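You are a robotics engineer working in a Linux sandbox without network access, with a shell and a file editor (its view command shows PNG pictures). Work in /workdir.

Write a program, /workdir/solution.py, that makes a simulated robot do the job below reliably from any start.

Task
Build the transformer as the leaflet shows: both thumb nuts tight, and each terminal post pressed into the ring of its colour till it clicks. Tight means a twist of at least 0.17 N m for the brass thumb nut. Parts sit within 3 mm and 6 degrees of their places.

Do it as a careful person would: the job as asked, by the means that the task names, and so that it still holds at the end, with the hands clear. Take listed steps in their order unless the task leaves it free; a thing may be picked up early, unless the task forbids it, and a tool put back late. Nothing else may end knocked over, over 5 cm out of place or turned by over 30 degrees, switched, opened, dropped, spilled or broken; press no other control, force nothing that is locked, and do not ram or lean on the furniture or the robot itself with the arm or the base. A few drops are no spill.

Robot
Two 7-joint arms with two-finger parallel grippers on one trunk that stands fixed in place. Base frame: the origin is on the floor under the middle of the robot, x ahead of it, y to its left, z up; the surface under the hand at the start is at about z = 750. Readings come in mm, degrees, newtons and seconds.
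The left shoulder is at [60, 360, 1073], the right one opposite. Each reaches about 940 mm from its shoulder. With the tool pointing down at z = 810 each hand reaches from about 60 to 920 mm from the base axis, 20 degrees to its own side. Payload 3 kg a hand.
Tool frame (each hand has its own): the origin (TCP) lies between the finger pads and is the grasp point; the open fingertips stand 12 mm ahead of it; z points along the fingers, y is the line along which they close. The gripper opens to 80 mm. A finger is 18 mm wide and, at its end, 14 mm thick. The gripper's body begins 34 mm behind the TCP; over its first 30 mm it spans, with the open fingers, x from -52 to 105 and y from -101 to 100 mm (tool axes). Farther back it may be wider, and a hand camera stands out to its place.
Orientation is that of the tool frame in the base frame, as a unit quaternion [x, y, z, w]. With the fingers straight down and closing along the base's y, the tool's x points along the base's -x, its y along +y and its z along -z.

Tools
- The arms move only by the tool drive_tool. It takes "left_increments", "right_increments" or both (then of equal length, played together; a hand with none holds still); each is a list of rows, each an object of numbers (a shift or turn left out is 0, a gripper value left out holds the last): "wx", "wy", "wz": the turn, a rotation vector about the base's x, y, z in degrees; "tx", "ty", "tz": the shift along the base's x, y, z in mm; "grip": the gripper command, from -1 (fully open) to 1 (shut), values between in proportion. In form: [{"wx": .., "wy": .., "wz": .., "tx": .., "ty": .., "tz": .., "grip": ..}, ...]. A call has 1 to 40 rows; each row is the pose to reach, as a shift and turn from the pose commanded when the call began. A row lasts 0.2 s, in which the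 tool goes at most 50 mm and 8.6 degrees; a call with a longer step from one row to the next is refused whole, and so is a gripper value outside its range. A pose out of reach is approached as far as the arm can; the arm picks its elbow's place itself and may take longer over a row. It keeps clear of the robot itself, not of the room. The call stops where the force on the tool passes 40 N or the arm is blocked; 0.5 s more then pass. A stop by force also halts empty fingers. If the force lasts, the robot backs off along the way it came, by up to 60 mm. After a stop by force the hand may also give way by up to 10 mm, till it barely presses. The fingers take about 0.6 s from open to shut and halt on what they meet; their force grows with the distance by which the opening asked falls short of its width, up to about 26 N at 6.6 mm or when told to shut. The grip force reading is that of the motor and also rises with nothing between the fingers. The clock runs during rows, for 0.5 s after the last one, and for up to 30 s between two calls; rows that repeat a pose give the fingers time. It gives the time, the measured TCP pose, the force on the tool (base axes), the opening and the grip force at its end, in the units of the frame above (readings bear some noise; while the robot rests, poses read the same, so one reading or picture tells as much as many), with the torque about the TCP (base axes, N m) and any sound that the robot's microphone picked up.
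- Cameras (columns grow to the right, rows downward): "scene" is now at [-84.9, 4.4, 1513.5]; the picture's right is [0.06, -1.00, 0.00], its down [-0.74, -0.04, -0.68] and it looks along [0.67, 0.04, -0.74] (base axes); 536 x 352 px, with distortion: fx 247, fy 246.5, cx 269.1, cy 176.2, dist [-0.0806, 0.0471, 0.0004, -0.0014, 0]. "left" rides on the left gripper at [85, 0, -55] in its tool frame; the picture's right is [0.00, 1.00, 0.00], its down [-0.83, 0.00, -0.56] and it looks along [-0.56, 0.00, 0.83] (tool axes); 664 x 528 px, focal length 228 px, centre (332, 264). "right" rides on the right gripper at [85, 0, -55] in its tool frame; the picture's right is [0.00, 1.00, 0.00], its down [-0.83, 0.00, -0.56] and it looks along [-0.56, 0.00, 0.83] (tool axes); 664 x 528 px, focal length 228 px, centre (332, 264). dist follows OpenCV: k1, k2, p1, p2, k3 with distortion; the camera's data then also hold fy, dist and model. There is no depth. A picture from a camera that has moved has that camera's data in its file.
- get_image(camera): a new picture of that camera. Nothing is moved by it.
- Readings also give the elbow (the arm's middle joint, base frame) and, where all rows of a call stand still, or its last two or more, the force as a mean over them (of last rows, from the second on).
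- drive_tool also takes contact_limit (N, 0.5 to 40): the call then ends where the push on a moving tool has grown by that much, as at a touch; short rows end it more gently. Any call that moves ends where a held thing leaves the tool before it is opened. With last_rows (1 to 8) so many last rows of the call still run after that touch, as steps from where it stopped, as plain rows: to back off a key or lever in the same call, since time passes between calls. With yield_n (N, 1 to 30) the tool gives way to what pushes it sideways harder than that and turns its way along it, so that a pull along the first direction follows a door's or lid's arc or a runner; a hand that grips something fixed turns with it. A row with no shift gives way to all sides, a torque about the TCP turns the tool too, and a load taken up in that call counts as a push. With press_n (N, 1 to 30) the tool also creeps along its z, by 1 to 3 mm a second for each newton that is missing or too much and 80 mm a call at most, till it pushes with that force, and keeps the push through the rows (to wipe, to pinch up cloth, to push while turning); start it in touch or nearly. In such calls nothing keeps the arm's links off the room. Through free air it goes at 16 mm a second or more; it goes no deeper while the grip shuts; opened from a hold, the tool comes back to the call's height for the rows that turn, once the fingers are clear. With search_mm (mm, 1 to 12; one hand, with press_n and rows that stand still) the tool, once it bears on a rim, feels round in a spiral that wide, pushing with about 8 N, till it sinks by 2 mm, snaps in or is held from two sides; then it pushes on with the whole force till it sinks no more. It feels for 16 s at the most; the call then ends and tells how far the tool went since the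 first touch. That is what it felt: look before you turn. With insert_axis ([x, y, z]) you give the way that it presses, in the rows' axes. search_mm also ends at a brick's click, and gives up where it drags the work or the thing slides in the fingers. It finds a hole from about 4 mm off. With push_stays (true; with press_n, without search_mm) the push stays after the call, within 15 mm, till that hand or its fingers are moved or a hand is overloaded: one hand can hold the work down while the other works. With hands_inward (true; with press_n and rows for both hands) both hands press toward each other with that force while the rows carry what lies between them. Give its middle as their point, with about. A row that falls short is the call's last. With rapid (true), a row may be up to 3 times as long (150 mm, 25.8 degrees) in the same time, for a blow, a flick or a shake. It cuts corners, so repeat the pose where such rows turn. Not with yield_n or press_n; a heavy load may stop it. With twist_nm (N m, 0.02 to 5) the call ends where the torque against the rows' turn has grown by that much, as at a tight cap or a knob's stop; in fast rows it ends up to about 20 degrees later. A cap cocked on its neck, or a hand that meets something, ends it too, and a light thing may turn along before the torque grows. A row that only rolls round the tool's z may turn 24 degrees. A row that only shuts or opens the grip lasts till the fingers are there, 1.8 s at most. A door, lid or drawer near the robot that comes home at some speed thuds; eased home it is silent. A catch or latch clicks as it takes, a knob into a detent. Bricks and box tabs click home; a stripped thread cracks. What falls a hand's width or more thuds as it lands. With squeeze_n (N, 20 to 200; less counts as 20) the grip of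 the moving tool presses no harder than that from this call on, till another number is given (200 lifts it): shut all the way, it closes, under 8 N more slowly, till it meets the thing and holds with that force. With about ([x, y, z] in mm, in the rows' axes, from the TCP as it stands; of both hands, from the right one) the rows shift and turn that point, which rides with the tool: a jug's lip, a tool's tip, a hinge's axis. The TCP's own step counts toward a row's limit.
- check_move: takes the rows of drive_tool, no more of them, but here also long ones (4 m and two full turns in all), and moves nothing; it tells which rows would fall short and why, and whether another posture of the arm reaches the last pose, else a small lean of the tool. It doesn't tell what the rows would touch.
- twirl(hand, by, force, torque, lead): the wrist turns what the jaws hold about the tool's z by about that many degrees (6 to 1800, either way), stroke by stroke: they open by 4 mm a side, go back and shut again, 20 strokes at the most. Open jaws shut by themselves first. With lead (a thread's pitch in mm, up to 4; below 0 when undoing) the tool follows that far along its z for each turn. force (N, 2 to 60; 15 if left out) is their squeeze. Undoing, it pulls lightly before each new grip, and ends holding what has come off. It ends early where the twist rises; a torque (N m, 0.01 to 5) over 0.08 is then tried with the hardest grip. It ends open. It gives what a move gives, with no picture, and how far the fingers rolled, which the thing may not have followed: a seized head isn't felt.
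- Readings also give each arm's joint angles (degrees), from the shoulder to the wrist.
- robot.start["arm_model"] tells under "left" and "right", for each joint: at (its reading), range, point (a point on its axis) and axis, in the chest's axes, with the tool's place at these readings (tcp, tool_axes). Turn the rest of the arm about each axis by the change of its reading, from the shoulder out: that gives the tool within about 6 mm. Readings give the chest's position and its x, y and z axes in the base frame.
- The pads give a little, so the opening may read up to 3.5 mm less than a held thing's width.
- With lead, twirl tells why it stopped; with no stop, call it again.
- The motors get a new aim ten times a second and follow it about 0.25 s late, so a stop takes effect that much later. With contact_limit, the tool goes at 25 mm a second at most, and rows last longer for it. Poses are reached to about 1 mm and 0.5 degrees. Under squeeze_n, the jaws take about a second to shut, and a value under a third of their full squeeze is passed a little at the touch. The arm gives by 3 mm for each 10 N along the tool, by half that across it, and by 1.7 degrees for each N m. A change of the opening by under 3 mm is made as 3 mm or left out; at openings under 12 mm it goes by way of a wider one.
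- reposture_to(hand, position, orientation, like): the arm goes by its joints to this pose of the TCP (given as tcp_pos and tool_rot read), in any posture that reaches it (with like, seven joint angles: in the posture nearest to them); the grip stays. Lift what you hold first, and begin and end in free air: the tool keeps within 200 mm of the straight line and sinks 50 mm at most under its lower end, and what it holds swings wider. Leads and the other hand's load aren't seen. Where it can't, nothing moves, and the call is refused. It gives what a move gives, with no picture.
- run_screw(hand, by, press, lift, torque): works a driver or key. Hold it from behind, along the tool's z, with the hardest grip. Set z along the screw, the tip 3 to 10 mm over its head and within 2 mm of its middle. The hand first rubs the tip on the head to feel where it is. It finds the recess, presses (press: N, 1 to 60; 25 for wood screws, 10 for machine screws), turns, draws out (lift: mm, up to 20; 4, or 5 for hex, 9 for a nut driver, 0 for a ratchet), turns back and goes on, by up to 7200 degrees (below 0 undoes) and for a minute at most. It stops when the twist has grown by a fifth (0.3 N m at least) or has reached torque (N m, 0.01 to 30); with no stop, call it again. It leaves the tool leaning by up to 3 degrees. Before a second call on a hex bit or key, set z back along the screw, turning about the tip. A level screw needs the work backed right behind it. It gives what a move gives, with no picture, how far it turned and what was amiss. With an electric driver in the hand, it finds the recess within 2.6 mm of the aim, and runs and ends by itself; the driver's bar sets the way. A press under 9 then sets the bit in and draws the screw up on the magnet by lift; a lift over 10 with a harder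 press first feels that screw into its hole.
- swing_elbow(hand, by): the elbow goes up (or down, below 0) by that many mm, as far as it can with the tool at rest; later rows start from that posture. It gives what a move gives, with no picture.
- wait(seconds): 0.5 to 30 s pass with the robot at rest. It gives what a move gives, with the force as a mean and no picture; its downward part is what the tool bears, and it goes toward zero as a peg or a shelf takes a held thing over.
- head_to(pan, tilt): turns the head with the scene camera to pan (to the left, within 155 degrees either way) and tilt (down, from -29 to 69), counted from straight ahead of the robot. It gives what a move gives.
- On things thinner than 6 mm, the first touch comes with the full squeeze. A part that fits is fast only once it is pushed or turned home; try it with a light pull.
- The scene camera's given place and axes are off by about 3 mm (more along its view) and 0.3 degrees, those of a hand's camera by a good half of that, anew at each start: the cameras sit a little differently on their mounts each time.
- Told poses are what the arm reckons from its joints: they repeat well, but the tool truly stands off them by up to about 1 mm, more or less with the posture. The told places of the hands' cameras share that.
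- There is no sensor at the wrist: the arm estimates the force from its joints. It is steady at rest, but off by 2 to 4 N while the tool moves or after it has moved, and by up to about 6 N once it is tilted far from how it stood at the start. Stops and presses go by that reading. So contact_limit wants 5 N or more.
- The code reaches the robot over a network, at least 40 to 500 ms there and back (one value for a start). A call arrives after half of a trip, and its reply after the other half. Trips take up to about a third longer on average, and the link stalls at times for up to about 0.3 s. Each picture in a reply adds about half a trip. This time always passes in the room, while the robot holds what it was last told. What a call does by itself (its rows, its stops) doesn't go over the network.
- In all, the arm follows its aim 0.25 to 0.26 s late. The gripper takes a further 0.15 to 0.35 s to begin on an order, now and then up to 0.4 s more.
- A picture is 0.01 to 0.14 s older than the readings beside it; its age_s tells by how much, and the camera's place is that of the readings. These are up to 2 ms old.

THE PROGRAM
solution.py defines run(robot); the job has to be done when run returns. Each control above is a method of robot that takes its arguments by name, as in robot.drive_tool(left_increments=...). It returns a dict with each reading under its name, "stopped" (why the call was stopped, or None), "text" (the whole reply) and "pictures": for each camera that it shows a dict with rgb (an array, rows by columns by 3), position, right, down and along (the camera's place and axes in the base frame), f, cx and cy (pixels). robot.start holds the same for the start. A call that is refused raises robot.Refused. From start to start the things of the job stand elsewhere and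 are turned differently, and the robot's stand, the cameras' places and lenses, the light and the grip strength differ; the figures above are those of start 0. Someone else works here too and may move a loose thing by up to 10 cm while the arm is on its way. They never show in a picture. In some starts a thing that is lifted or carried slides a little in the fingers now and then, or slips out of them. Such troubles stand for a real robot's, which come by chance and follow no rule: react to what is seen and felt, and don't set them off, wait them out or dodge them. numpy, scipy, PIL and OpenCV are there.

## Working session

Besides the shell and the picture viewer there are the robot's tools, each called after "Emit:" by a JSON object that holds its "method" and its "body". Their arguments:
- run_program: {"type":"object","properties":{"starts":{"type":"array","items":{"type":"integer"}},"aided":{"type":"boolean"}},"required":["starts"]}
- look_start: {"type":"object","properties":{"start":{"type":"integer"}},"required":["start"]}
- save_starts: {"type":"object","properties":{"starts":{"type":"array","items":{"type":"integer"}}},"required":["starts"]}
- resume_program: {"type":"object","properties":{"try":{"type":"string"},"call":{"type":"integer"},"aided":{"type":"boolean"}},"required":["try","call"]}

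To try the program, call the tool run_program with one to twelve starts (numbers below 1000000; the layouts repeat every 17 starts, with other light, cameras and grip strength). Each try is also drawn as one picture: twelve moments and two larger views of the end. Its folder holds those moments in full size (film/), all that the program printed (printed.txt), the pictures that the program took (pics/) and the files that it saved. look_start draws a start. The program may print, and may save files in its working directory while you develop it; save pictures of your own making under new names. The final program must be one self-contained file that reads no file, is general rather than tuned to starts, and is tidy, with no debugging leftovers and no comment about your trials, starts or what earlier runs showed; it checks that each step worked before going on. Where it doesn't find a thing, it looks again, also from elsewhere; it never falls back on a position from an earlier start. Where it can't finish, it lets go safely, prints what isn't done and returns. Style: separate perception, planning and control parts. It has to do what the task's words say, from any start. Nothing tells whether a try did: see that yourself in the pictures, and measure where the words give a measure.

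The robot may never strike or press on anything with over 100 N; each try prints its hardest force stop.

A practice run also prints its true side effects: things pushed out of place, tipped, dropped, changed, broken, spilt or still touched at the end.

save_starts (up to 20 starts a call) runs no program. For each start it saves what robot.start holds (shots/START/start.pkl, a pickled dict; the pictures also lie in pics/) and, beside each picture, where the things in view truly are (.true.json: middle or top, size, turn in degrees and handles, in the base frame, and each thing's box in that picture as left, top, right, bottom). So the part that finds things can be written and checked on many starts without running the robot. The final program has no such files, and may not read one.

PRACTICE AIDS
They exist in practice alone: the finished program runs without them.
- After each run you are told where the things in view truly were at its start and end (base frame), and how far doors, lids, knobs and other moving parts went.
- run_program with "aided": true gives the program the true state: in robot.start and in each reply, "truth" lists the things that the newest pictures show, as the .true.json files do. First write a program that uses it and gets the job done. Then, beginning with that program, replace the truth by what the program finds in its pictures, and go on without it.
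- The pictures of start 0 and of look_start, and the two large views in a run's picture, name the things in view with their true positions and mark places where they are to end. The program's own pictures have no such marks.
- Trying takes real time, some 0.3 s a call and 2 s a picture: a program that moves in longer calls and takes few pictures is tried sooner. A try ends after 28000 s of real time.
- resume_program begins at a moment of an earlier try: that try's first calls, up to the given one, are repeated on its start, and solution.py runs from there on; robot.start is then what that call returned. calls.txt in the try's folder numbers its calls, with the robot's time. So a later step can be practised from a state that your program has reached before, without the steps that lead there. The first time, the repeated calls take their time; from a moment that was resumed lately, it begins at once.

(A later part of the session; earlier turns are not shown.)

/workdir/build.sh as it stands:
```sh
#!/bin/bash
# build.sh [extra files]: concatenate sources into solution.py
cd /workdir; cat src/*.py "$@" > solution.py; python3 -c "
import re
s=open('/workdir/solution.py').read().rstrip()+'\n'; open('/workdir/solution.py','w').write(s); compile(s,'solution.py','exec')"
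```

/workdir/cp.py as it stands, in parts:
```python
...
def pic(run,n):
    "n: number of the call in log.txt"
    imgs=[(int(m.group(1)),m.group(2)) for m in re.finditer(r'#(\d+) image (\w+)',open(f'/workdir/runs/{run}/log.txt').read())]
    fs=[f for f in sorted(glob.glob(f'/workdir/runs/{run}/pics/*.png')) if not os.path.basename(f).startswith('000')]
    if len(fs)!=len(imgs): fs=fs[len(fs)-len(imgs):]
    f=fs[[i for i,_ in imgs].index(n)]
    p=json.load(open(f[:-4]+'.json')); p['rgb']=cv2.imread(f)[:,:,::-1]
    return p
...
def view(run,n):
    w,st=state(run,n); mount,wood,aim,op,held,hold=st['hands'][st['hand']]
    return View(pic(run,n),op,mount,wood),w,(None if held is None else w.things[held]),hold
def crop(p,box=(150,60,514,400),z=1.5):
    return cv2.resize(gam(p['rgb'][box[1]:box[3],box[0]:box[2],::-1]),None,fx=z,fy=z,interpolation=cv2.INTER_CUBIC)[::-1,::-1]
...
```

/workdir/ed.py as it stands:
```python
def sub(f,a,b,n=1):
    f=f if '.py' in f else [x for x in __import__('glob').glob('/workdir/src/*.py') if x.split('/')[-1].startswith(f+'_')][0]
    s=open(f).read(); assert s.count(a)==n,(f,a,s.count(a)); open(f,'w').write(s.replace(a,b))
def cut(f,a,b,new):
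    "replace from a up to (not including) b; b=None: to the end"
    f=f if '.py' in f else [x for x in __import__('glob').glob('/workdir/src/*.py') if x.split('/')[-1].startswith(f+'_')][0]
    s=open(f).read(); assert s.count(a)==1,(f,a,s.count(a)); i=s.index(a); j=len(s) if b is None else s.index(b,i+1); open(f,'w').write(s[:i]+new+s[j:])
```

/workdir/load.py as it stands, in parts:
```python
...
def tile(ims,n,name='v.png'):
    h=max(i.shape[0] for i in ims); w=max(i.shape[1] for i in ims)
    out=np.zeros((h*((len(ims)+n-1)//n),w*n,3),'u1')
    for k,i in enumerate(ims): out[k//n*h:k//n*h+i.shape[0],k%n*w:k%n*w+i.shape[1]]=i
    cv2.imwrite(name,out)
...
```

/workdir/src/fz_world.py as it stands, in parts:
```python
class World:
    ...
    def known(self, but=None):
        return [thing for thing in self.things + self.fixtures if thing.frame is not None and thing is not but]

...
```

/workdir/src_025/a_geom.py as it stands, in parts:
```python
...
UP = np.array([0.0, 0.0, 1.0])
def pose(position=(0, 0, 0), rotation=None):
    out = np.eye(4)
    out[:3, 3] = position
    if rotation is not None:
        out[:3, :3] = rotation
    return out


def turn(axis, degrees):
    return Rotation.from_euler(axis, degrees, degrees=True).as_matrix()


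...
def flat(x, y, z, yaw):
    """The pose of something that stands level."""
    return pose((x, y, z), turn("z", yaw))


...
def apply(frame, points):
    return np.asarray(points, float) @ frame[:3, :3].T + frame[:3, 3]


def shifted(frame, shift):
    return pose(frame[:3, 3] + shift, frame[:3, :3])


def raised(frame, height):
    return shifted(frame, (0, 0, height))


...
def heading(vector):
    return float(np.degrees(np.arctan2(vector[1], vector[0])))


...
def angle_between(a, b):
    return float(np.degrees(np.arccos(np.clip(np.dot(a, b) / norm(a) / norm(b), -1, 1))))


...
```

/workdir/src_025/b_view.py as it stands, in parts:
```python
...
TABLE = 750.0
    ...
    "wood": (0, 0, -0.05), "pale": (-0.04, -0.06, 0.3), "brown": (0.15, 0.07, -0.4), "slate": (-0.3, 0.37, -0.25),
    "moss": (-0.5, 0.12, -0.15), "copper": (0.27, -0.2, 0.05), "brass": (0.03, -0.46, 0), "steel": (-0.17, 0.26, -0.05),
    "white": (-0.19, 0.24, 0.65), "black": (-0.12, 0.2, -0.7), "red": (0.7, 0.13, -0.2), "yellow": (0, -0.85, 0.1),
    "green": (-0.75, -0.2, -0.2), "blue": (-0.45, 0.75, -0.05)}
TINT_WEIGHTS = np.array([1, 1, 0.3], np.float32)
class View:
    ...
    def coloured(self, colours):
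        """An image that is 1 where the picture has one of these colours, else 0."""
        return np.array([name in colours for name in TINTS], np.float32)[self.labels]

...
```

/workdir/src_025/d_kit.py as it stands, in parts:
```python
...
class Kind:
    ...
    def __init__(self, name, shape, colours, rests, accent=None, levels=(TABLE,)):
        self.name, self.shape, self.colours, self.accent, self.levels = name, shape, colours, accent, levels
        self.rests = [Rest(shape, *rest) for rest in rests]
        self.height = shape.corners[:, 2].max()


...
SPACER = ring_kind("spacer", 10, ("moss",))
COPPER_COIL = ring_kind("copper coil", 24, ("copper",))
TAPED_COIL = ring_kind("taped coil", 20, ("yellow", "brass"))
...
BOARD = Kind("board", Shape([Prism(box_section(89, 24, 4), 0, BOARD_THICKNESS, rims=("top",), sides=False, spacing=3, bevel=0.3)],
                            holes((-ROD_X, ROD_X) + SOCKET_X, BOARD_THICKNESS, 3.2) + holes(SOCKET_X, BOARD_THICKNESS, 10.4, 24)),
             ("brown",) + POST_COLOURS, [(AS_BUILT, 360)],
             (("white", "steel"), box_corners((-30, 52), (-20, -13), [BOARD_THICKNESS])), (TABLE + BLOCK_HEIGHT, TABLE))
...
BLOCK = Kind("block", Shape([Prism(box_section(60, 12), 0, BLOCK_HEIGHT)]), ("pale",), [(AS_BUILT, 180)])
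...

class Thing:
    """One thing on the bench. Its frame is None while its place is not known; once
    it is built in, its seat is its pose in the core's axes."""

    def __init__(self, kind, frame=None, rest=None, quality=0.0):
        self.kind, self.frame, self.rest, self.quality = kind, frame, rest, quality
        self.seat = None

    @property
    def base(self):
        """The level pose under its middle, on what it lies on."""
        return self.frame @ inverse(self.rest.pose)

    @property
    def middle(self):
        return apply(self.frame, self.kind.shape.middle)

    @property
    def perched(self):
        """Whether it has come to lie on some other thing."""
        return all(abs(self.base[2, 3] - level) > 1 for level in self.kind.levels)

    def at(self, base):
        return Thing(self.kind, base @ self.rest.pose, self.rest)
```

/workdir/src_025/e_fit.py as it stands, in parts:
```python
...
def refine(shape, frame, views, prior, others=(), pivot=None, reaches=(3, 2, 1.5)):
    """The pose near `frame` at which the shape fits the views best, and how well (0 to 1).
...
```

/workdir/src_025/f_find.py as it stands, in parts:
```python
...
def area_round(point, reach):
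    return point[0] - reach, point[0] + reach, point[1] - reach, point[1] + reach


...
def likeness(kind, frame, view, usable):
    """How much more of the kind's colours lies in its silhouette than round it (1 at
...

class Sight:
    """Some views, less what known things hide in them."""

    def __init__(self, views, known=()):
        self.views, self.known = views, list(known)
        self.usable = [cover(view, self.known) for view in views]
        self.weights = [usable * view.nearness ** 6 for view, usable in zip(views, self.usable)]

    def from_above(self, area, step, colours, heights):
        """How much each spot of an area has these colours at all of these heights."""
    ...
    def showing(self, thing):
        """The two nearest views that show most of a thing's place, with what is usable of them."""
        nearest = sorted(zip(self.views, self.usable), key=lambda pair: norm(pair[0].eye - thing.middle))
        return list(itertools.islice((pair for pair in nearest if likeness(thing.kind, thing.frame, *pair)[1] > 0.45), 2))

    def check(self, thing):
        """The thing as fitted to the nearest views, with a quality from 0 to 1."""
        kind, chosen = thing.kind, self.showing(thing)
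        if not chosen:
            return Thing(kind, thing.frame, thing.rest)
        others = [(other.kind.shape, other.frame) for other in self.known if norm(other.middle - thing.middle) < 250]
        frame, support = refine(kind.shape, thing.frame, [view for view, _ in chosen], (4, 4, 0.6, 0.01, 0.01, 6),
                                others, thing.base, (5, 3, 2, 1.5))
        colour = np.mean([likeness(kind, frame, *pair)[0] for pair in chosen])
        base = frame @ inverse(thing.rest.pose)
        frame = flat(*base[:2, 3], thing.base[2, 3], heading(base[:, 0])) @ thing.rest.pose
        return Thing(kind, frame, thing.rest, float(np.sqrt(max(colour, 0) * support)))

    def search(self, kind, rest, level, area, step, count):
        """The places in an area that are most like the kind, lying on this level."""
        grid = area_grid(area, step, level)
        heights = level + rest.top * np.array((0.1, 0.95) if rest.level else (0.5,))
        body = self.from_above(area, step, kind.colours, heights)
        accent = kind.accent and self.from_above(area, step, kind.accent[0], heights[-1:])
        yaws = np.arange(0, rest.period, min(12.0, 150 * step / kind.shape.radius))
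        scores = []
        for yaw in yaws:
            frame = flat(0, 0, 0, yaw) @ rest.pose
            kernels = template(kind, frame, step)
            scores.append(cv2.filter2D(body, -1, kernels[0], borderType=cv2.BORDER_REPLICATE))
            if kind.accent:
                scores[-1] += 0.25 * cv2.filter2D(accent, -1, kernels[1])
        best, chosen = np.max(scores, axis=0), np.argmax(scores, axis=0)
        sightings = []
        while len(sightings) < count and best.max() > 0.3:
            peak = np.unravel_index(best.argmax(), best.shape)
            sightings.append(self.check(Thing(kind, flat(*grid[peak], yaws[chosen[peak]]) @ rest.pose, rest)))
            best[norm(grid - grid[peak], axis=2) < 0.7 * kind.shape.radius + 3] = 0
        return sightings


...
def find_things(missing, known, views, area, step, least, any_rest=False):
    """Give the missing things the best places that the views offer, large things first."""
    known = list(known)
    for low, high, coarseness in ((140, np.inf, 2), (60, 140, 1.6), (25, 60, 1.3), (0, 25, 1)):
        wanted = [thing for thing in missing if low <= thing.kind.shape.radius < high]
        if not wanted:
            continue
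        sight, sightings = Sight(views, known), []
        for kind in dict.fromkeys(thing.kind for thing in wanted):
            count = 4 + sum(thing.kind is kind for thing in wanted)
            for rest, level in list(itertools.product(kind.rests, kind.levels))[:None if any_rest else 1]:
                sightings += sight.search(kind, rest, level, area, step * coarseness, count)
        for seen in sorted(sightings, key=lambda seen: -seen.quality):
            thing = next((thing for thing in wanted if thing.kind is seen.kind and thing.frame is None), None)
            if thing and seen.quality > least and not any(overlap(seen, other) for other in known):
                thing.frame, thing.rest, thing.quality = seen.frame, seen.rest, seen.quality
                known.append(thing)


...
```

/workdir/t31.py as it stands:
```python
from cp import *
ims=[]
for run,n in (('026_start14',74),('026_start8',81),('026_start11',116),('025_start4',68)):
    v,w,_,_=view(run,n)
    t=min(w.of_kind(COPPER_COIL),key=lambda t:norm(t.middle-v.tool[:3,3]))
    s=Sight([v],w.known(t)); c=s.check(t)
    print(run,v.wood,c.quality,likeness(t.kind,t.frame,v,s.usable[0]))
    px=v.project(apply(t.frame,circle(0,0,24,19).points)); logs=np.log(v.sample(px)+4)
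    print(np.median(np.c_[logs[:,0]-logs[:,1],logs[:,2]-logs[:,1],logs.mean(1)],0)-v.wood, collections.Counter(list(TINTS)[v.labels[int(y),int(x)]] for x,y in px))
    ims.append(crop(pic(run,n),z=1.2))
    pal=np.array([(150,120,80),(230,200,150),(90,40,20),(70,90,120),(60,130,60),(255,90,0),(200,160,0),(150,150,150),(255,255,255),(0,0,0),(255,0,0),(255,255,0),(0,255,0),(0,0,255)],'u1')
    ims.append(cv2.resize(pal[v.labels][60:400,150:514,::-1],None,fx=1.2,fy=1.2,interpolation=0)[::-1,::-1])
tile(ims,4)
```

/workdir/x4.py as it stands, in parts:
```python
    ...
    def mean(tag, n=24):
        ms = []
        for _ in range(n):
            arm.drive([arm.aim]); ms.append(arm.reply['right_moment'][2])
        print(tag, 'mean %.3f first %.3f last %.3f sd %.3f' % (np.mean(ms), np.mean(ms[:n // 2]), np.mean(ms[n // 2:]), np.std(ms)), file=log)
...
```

View /workdir/v.png

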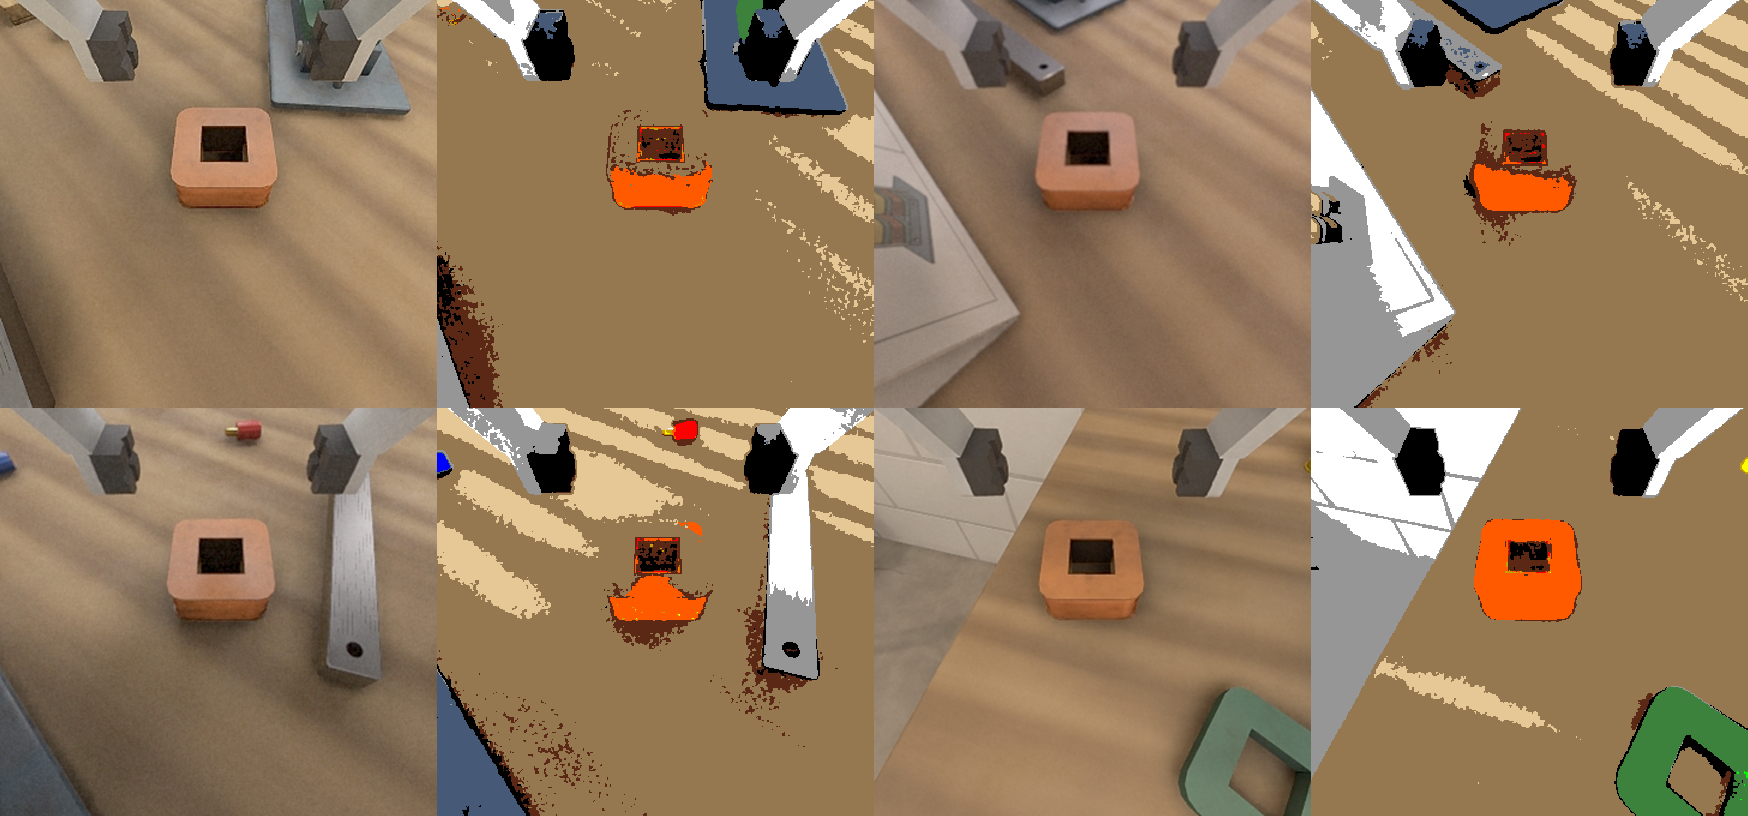

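```bash
cd /workdir && export OMP_NUM_THREADS=1; python3 - <<'E'
from ed import *
sub('b','''    "moss": (-0.5, 0.12, -0.15), "copper": (0.27, -0.2, 0.05), "brass": (0.03, -0.46, 0), "steel": (-0.17, 0.26, -0.05),
    "white": (-0.19, 0.24, 0.65), "black": (-0.12, 0.2, -0.7), "red": (0.7, 0.13, -0.2), "yellow": (0, -0.85, 0.1),
    "green": (-0.75, -0.2, -0.2), "blue": (-0.45, 0.75, -0.05)}''','''    "moss": (-0.5, 0.12, -0.15), "copper": (0.27, -0.2, 0.05), "brass": (0.03, -0.46, 0), "steel": (-0.17, 0.26, -0.05),
    "white": (-0.19, 0.24, 0.65), "black": (-0.12, 0.2, -0.7), "red": (0.7, 0.13, -0.2), "yellow": (0, -0.85, 0.1),
    "green": (-0.75, -0.2, -0.2), "blue": (-0.45, 0.75, -0.05), "sheen": (0.18, 0.02, 0.25)}''')
sub('d','("copper",)','("copper", "sheen")')
sub('t31.py','(0,0,255)],','(0,0,255),(255,150,200)],')
E
./build.sh dev.py; python3 t31.py; cp v.png v2.png; for r in 026_start10 026_start11; do sed -n '/STRESS drop board/,$p' runs/$r/log.txt | grep -E -B1 "TAKE.*board|follow board|jaws" | grep -E "image|TAKE|follow board|jaws" | cut -c1-130| head -32; done
```

```text
026_start14 [ 0.26 -0.37  4.61] 0.8355697630608089 (0.7662319540977478, 1.0)
[0.14 0.04 0.19] Counter({'sheen': 24})
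026_start8 [ 0.31 -0.31  4.52] 0.7937849586986497 (0.6523853540420532, 1.0)
[0.12 0.1  0.22] Counter({'sheen': 24})
026_start11 [ 0.24 -0.31  4.47] 0.8121241753869345 (0.7988641262054443, 1.0)
[0.15 0.02 0.33] Counter({'sheen': 23, 'copper': 1})
025_start4 [ 0.3  -0.41  4.53] 0.841351758085115 (0.8281317949295044, 1.0)
[ 0.27 -0.2  -0.11] Counter({'copper': 24})
TAKE right board [ 758.6 -158.2  754. ] -103.6 yaw0 l0 s10 r0 a0 g7 
  #443 image right
 follow board 121 False q0.39 [ 758.6 -158.2  754. ] -103.6 rest0 TRUE[-8.6 -0.8  0. ] tilt3
 follow board 220 False q0.39 [ 758.6 -158.2  754. ] -103.6 rest0 TRUE[-8.6 -0.8  0. ] tilt3
TAKE right board [ 740.6 -164.5  778. ] -96.1 yaw0 l0 s-10 r0 a78 g7 
  #478 image right
 follow board 121 True q0.37 [ 741.7 -165.6  778. ] -97.1 rest0 TRUE[  8.3   6.6 -24. ] tilt3
TROUBLE the jaws read 0 mm on the board
TAKE right board [ 745.6 -163.5  762. ] -97.3 yaw0 l0.0 s0.0 r0.0 a0 g7 
  #518 image right
 follow board 121 True q0.58 [ 750.2 -160.9  762. ] -95.5 rest0 TRUE[-0.2  1.9 -8. ] tilt3
TROUBLE the jaws read 0 mm on the board
TAKE right board [ 740.4 -162.1  778. ] -96.0 yaw180 l-15 s0 r0 a0 g7 
  #581 image right
 follow board 121 True q0.30 [ 741.5 -161.8  778. ] -95.8 rest0 TRUE[  8.5   2.8 -24. ] tilt3
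TROUBLE the jaws read 0 mm on the board
TAKE right board [ 744.1 -159.4  762. ] -98.1 yaw0 l0.0 s0.0 r0.0 a0 g7 
  #608 image right
 follow board 121 True q0.58 [ 749.8 -163.4  762. ] -95.5 rest0 TRUE[ 0.2  4.4 -8. ] tilt3
TAKE right board [ 749.8 -163.4  762. ] -95.5 yaw0 l0.0 s0.0 r0.0 a0 g7 
  #612 image right
 follow board 121 True q0.59 [ 749.8 -162.3  762. ] -95.6 rest0 TRUE[ 0.2  3.3 -8. ] tilt3
TROUBLE the jaws read 0 mm on the board
TAKE right board [ 750.  -160.3  762. ] -98.5 yaw0 l0.0 s0.0 r0.0 a0 g7 
  #626 image right
 follow board 121 False q0.59 [ 750.  -160.3  762. ] -98.5 rest0 TRUE[ 4.   1.3 -8. ] tilt3
 follow board 220 False q0.59 [ 750.  -160.3  762. ] -98.5 rest0 TRUE[ 4.   1.3 -8. ] tilt3
TAKE right board [ 750.2 -159.9  762. ] -98.5 yaw0 l0.0 s0.0 r0.0 a0 g7 
  #637 image right
 follow board 121 False q0.61 [ 750.2 -159.9  762. ] -98.5 rest0 TRUE[ 3.8  0.9 -8. ] tilt3
 follow board 220 False q0.61 [ 750.2 -159.9  762. ] -98.5 rest0 TRUE[ 3.8  0.9 -8. ] tilt3
TAKE right board [ 681.5 -350.1  762. ] -95.6 yaw180 l-42 s0 r0 a0 g7 
  #393 image right
 follow board 121 False q0.58 [ 681.5 -350.1  762. ] -95.6 rest0 TRUE[10.5  2.1 -4. ] tilt21
 follow board 220 False q0.58 [ 681.5 -350.1  762. ] -95.6 rest0 TRUE[10.5  2.1 -4. ] tilt21
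TAKE right board [ 686.8 -349.5  762. ] 92.7 yaw180 l-15 s0 r0 a0 g7 
  #428 image right
 follow board 121 False q0.56 [ 686.8 -349.5  762. ] 92.7 rest0 TRUE[ 5.2  1.5 -4. ] tilt21
 follow board 220 False q0.56 [ 686.8 -349.5  762. ] 92.7 rest0 TRUE[ 5.2  1.5 -4. ] tilt21
TAKE right board [ 692.7 -348.6  762. ] -87.1 yaw0 l-15 s0 r0 a0 g7 
  #463 image right
 follow board 121 True q0.64 [ 692.7 -349.4  762. ] -87.9 rest0 TRUE[-0.7  1.4 -4. ] tilt21
TROUBLE the jaws read 22 mm on the board
TAKE right board [ 711.8 -345.8  762. ] -86.5 yaw180 l-15 s-10 r0 a0 g7 
  #507 image right
 follow board 121 True q0.55 [ 711.7 -344.9  762. ] -86.8 rest0 TRUE[-0.7 -1.1 -4. ] tilt20
TROUBLE the jaws read 0 mm on the board
TAKE right board [ 748.4 -349.   750. ] -97.5 TOUCH 79
  #531 image right
 follow board 121 True q0.85 [ 748.  -349.1  750. ] -97.6 rest0 TRUE[-0.   0.1  0. ] tilt0
  #539 image right
 follow board 151 True q0.84 [ 724.5 -542.7  750. ] -98.3 rest0 TRUE[-0.5  0.7  0. ] tilt0
TAKE right board [ 724.5 -542.7  750. ] -98.3 yaw0 l0.0 s0.0 r0.0 a0 g7 
  #542 image right
 follow board 121 True q0.83 [ 724.1 -542.1  750. ] -98.2 rest0 TRUE[-0.1  0.1  0. ] tilt0
```

View /workdir/v2.png

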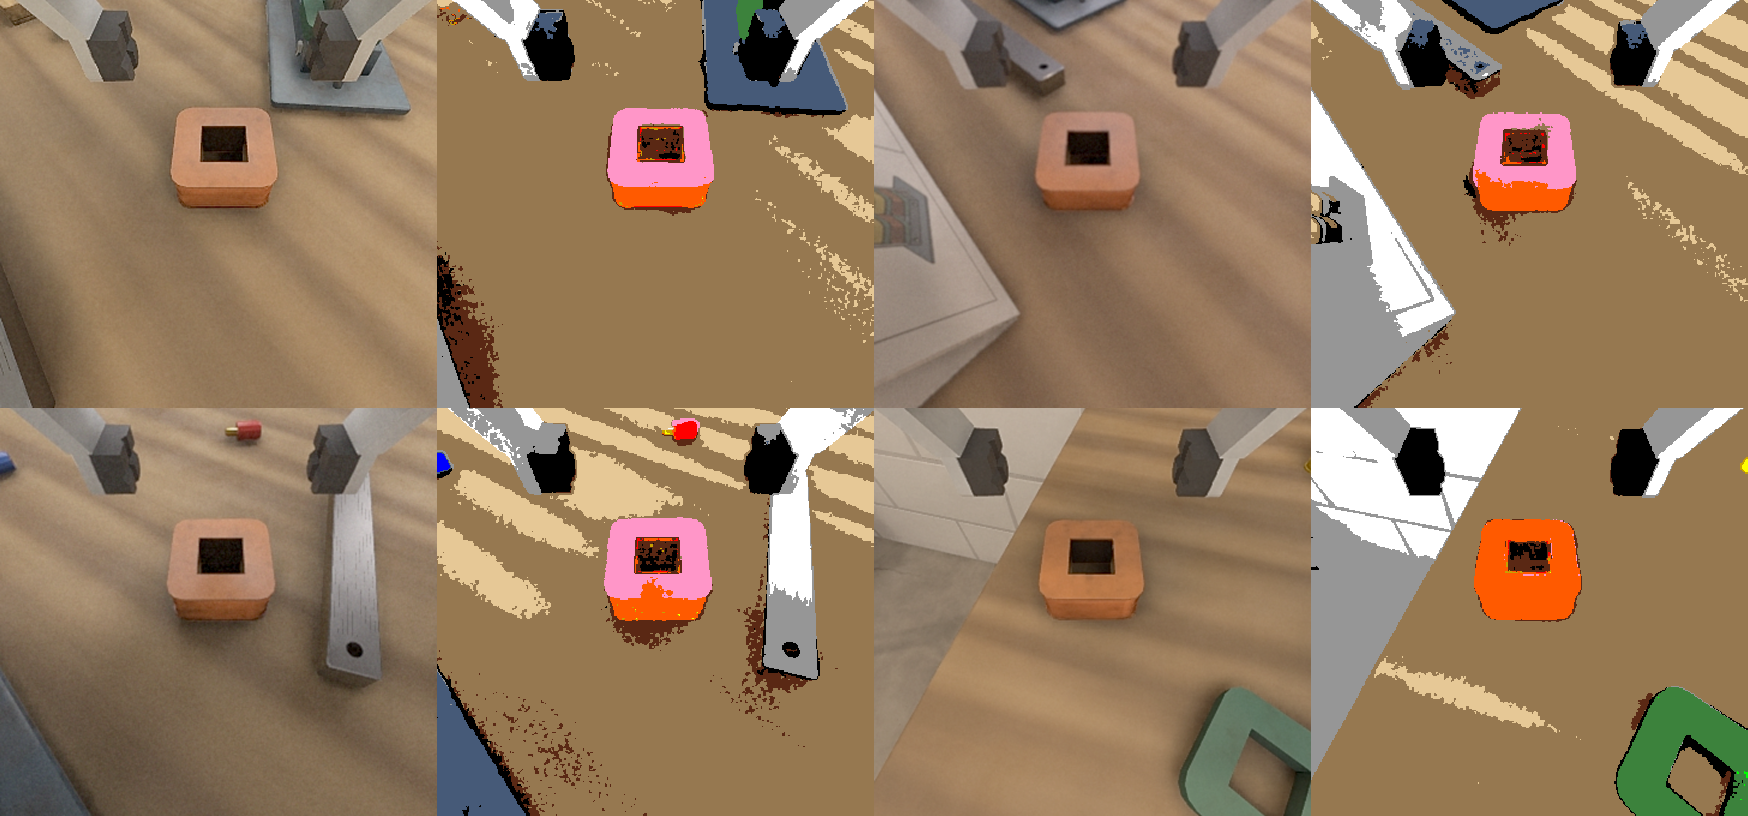

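```bash
cd /workdir && export OMP_NUM_THREADS=1; python3 - <<'E'
from cp import *
ims=[crop(pic(r,n),z=1.2) for r,n in (('026_start10',443),('026_start10',478),('026_start10',518),('026_start11',393),('026_start11',428),('026_start11',463))]
tile(ims,3)
E
sed -n '/STRESS drop board/,+16p' runs/026_start10/log.txt | cut -c1-150
```

```text
STRESS drop board
  #403 t648 r 9r  [ 717.9 -123.2  914.8] F [-0.6 -1.1  1.1] op 61.5  heard: thud
  #404 t650 r 1r  [ 717.8 -122.9  914.8] F [-0.1 -1.5 -0.2] op 0.0 
TROUBLE the held thing left the tool
CLEAR [ 717.8 -122.9  914.8]
  #405 t651 r 1r  [ 717.9 -121.9  914.6] F [ 0.8 -1.4  0.2] op 0.0 
  #406 t652 r 1r  [ 717.9 -122.   914.5] F [ 0.8 -1.4  0.1] op 62.1 
  #407 t654 r 6r  [ 717.8 -122.2  969.4] F [-1.  -0.5 -0.1] op 62.1 
  #409 t658 r 14r  [ 677.9 -122.6  959.7] F [ 0.  -1.   0.2] op 80.0 
  #410 image right
 follow block 120 True q0.67 [ 805.1 -280.   750. ] -97.8 rest0
 review missing ['board'] OFF[('terminal board', [750.0, -159.0, 758.0], 3)]
  #412 t666 r 24r  [ 470.7 -519.5 1070.2] F [-0.1 -0.2  0.5] op 80.0 
  #414 t674 l 30r  [748.5 -13.3 959. ] F [-1.   0.9 -0.8] op 80.0 
  #415 image left
 follow block 120 True q0.73 [ 805.9 -279.8  750. ] -97.6 rest0
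 review missing ['board'] OFF[('terminal board', [750.0, -159.0, 758.0], 3)]
```

View /workdir/v.png

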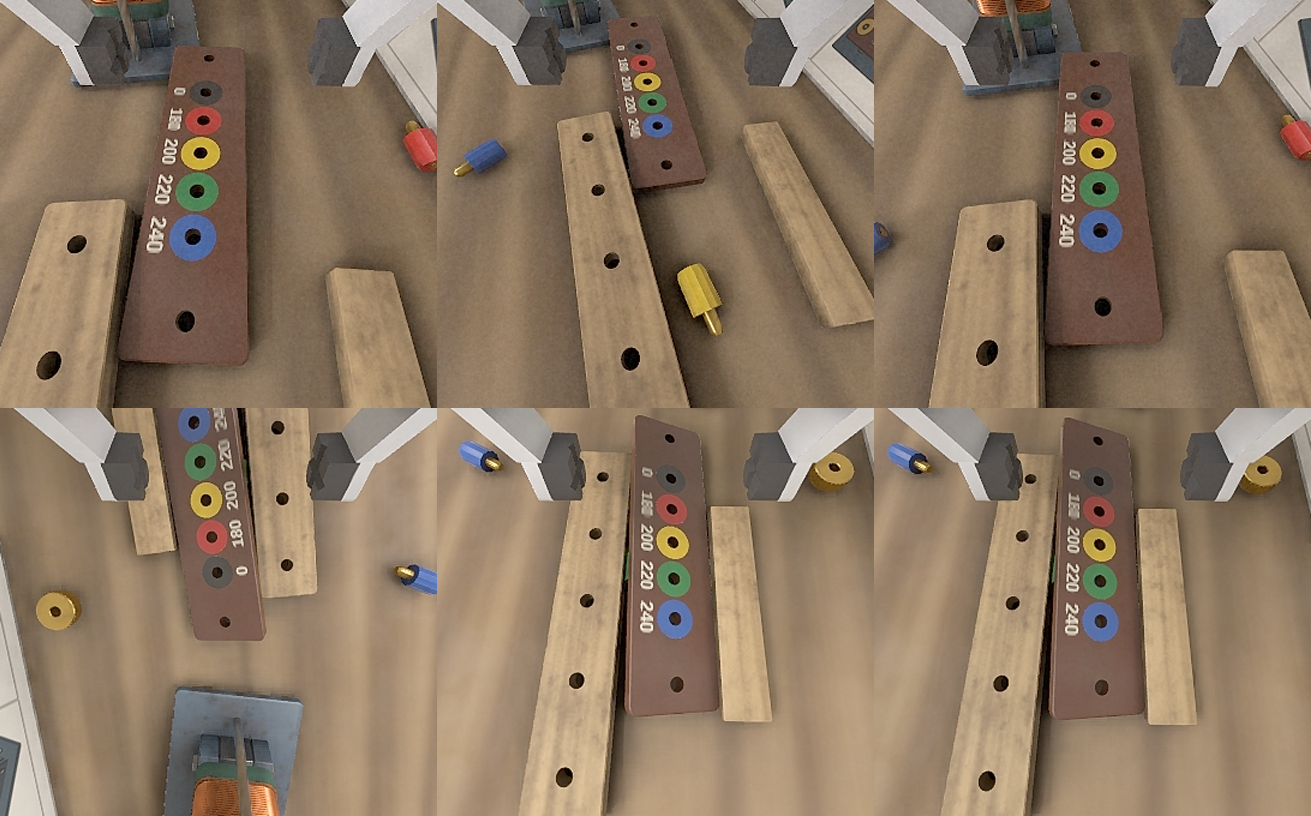

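```bash
cd /workdir && export OMP_NUM_THREADS=1; python3 - <<'E'
from ed import *
sub('d','''        self.height = shape.corners[:, 2].max()
''','''        self.height, self.large = shape.corners[:, 2].max(), shape.radius > 30
''')
cut('d','class Thing:',None,'''class Thing:
    """One thing on the bench. Its frame is None while its place is not known; once
    it is built in, its seat is its pose in the core's axes."""

    def __init__(self, kind, frame=None, rest=None, quality=0.0):
        self.kind, self.frame, self.rest, self.quality = kind, frame, rest, quality
        self.seat = self.lost_at = None

    @property
    def middle(self):
        return apply(self.frame, self.kind.shape.middle)

    @property
    def base(self):
        """The level pose under its middle, at the height of its lowest point."""
        return flat(*self.middle[:2], apply(self.frame, self.kind.shape.corners)[:, 2].min(),
                    heading(self.frame[:3, :3] @ self.rest.pose[0, :3]))

    @property
    def tilted(self):
        return angle_between(self.frame[:3, :3] @ self.rest.pose[2, :3], UP) > 0.5

    @property
    def perched(self):
        """Whether it has come to lie or to lean on some other thing."""
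        return self.tilted or all(abs(self.base[2, 3] - level) > 1 for level in self.kind.levels)

    def at(self, base):
        return Thing(self.kind, base @ self.rest.pose, self.rest)

    def lose(self, point):
        self.frame, self.seat, self.lost_at = None, None, point


''')
cut('f','    def check(self, thing):','    def search(self','''    def check(self, thing):
        """The thing as fitted to the nearest views, with a quality from 0 to 1. A level one stays level."""
        kind, chosen = thing.kind, self.showing(thing)
        if not chosen:
            return Thing(kind, thing.frame, thing.rest)
        others = [(other.kind.shape, other.frame) for other in self.known if norm(other.middle - thing.middle) < 250]
        prior = (4, 4, 6, 10, 10, 6) if thing.tilted else (4, 4, 0.6, 0.01, 0.01, 6)
        frame, support = refine(kind.shape, thing.frame, [view for view, _ in chosen], prior, others, thing.base, (5, 3, 2, 1.5))
        colour = np.mean([likeness(kind, frame, *pair)[0] for pair in chosen])
        seen = Thing(kind, frame, thing.rest)
        lowest = seen.base[2, 3]
        if thing.tilted:
            seen.frame = raised(frame, max(TABLE - lowest, 0))
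        else:
            seen = seen.at(raised(seen.base, thing.base[2, 3] - lowest))
        seen.quality = float(np.sqrt(max(colour, 0) * support)) - TILT_DOUBT * thing.tilted * (1 + max(TABLE - lowest, 0) / 4)
        return seen

    def lean(self, thing):
        """The best fit of a thing near a level sighting of it, with one side up on something."""
        kind, eye = thing.kind, min((view.eye for view in self.views), key=lambda eye: norm(eye - thing.middle))
        length, width, _ = np.ptp(apply(thing.rest.pose, kind.shape.corners), axis=0)
        fits = []
        for (axis, span), lift in itertools.product((("x", width), ("y", length)), (-16, -7, 7, 16)):
            start = thing.at(thing.base @ pose(rotation=turn(axis, np.clip(np.degrees(lift / span), -25, 25))))
            ray = eye - start.middle
            start.frame = shifted(start.frame, ray / ray[2] * (thing.base[2, 3] - start.base[2, 3]))
            fits.append(self.check(start))
        return self.check(max(fits, key=lambda fit: fit.quality))

''')
sub('f','''class Sight:
''','''TILT_DOUBT = 0.06


class Sight:
''')
sub('f','''            for rest, level in list(itertools.product(kind.rests, kind.levels))[:None if any_rest else 1]:
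                sightings += sight.search(kind, rest, level, area, step * coarseness, count)
''','''            found = [seen for rest, level in list(itertools.product(kind.rests, kind.levels))[:None if any_rest else 1]
                     for seen in sight.search(kind, rest, level, area, step * coarseness, count)]
            best = sorted(found, key=lambda seen: -seen.quality)[:2]
            if any_rest and kind.large and best and best[0].quality < 0.72:
                found += [sight.lean(seen) for seen in best]
            sightings += found
''')
E
./build.sh dev.py; cat > t32.py <<'E'
from cp import *
import time
for run,ns,true,tilt in (('026_start10',(410,415,443,478,518),(750,-159,754),3),('026_start11',(393,428,463),(692,-348,758),21),('026_start11',(507,),(711,-346,758),20),('025_start1',(281,284,290,319,357),(790,-182,757),19),('025_start1',(270,),(814,-189,762),0),('025_start1',(401,),(784,-175,750),0)):
  for n in ns:
    v,w,_,_=view(run,n); b=Thing(BOARD); t0=time.time()
    find_things([b],[t for t in w.known(w.board) if not t.perched],[v],area_round(true,120),1.5,0.2,any_rest=True)
    print(run,n,'none' if b.frame is None else f'q{b.quality:.2f} err{b.middle-true-(0,0,4)} tilt {angle_between(b.frame[:3,2],UP):.1f}/{tilt} base {b.base[2,3]:.1f} yaw {heading(b.base[:,0]):.0f}',f'{time.time()-t0:.1f}s')
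E
python3 t32.py
```

```text
026_start10 410 none 1.8s
026_start10 415 q0.41 err[-3.59 13.83 21.26] tilt 7.5/3 base 763.6 yaw -100 2.1s
026_start10 443 q0.35 err[ 7.21 -6.74  8.  ] tilt 0.0/3 base 762.0 yaw -104 2.0s
026_start10 478 q0.42 err[10.1  -8.05  8.  ] tilt 0.0/3 base 762.0 yaw -96 2.5s
026_start10 518 q0.39 err[ 0.36 -7.   11.21] tilt 2.8/3 base 762.0 yaw -99 2.5s
026_start11 393 q0.74 err[ 0.69 -0.51 -0.53] tilt 10.6/21 base 752.9 yaw -87 1.9s
026_start11 428 q0.75 err[-0.04 -0.79  0.82] tilt 20.9/21 base 750.0 yaw -87 1.8s
026_start11 463 q0.73 err[-0.06 -0.25  0.98] tilt 21.3/21 base 750.0 yaw -87 2.0s
026_start11 507 q0.62 err[0.11 0.29 0.58] tilt 19.6/20 base 750.0 yaw -86 2.1s
025_start1 281 none 1.7s
025_start1 284 none 1.4s
025_start1 290 none 1.8s
025_start1 319 q0.58 err[-1.75  1.18  5.  ] tilt 0.0/19 base 762.0 yaw -91 1.9s
025_start1 357 none 2.3s
025_start1 270 none 1.3s
025_start1 401 q0.86 err[-0.79 -0.26  0.  ] tilt 0.0/0 base 750.0 yaw -93 1.3s
```

```bash
cd /workdir && export OMP_NUM_THREADS=1; cat > t33.py <<'E'
from cp import *
ims=[]
for run,n,true in (('026_start10',410,(750,-159,754)),('026_start10',443,(750,-159,754)),('026_start10',518,(750,-159,754)),('025_start1',281,(790,-182,757)),('025_start1',357,(790,-182,757)),('025_start1',319,(790,-182,757))):
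    v,w,_,_=view(run,n)
    s=Sight([v],[t for t in w.known(w.board) if not t.perched and t.kind is not BLOCK])
    f=[x for l in BOARD.levels for x in s.search(BOARD,BOARD.rests[0],l,area_round(true,120),2.4,3)]
    for x in f:
        y=s.lean(x)
        print(run,n,f'q{x.quality:.2f}',x.middle-true,round(heading(x.base[:,0])),'->',f'q{y.quality:.2f}',y.middle-true-(0,0,4),round(angle_between(y.frame[:3,2],UP)),np.round(likeness(BOARD,y.frame,v,s.usable[0]),2))
    im=np.dstack([v.coloured(BOARD.colours)*200,s.usable[0]*90,v.coloured(('sheen',))*255]).astype('u1')
    ims.append(cv2.resize(im[60:400,150:514],None,fx=1.2,fy=1.2,interpolation=0)[::-1,::-1])
tile(ims,3)
E
python3 t33.py
```

```text
026_start10 410 q0.47 [ 1.42  4.02 12.  ] -100 -> q0.50 [-11.18   4.34  19.73] 11 [0.56 0.76]
026_start10 410 q0.39 [14.24 86.71 12.  ] 88 -> q0.34 [ 9.72 86.6  12.29] 9 [0.41 0.62]
026_start10 410 q0.46 [5.82 0.11 0.  ] -102 -> q0.56 [-0.06  0.28  0.64] 3 [0.45 0.78]
026_start10 410 q0.44 [20.48 89.64  0.  ] 86 -> q0.38 [16.63 90.53  0.58] 2 [0.46 0.6 ]
026_start10 410 q0.43 [-10.44 -65.     0.  ] -107 -> q0.36 [-14.14 -62.69   5.12] 9 [0.46 0.63]
026_start10 443 q0.35 [ 7.21 -6.74 12.  ] -104 -> q0.35 [  6.83 -11.3   17.19] 12 [0.54 0.86]
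026_start10 443 q0.25 [17.48 60.03 12.  ] -93 -> q0.24 [18.62 56.61 11.21] 11 [0.32 0.96]
026_start10 443 q0.00 [ -7.2 -74.4  12. ] -104 -> q0.00 [ -5.19 -75.45  15.63] 19 [0.33 0.32]
026_start10 443 q0.33 [ 9.84 -2.34  0.  ] -100 -> q0.31 [10.32 -9.2   4.63] 3 [0.44 0.99]
026_start10 443 q0.24 [17.36 63.99  0.  ] -96 -> q0.24 [18.45 54.87  4.86] 2 [0.31 0.96]
026_start10 443 q0.00 [ -7.2 -79.2   0. ] -104 -> q0.00 [ -5.26 -79.87   3.63] 19 [0.24 0.33]
026_start10 518 q0.39 [ 1.88 -3.58 12.  ] -100 -> q0.39 [ 0.36 -7.   11.21] 3 [0.59 0.92]
026_start10 518 q0.30 [15.76 62.16 12.  ] -93 -> q0.21 [14.04 49.53 17.37] 28 [0.28 0.95]
026_start10 518 q0.00 [ -9.6 -72.   12. ] -108 -> q0.00 [ -8.7  -73.52  15.63] 19 [0.3  0.32]
026_start10 518 q0.34 [12.1  11.85  0.  ] -96 -> q0.31 [12.08  7.22 -1.17] 1 [0.42 0.98]
026_start10 518 q0.00 [ -9.6 -79.2   0. ] -108 -> q0.00 [ -8.67 -80.19   3.63] 19 [0.26 0.33]
026_start10 518 q0.27 [18.11 85.21  0.  ] -93 -> q0.24 [17.53 79.6   1.2 ] 4 [0.32 0.93]
025_start1 281 q0.61 [-4.17  0.76  9.  ] -90 -> q0.83 [-0.27  0.78  0.84] 18 [0.86 0.83]
025_start1 281 q0.34 [ 0.46 62.86  9.  ] -90 -> q0.33 [ 6.74 64.71 -1.2 ] 6 [0.44 0.96]
025_start1 281 q0.49 [ 6.01 -1.07 -3.  ] -93 -> q0.83 [-0.21  0.77  0.77] 18 [0.86 0.83]
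025_start1 281 q0.40 [ 9.64 65.18 -3.  ] 90 -> q0.37 [-1.54 65.79  3.82] 14 [0.42 0.86]
025_start1 357 q0.52 [-1.14 -5.33  9.  ] -89 -> q0.78 [-0.17 -0.51  1.49] 19 [0.78 0.96]
025_start1 357 q0.39 [-1.18 57.89  9.  ] -90 -> q0.37 [-2.17 55.55  6.36] 15 [0.45 0.87]
025_start1 357 q0.12 [ -7.71 -76.47   9.  ] -108 -> q0.08 [ -7.83 -76.47   5.93] 2 [0.11 0.91]
025_start1 357 q0.37 [ 2.07  5.5  -3.  ] -93 -> q0.78 [-0.17 -0.5   1.48] 19 [0.78 0.96]
025_start1 357 q0.24 [ 8.37 70.32 -3.  ] -88 -> q0.20 [ 5.43 64.49 -4.28] 4 [0.29 0.95]
025_start1 357 q0.13 [ -2.64 -62.99  -3.  ] -104 -> q0.10 [ -7.   -71.42   8.75] 20 [0.11 0.91]
025_start1 319 q0.59 [-1.75  1.18  9.  ] -91 -> q0.79 [-0.15  0.24  0.47] 19 [0.81 0.98]
025_start1 319 q0.31 [ 2.2  -9.81 -3.  ] -93 -> q0.31 [-0.89 -5.74  6.04] 16 [0.65 0.96]
025_start1 319 q0.12 [ 9.84 56.6  -3.  ] -90 -> q0.03 [ 7.74 57.5   0.97] 16 [0.12 1.  ]
```

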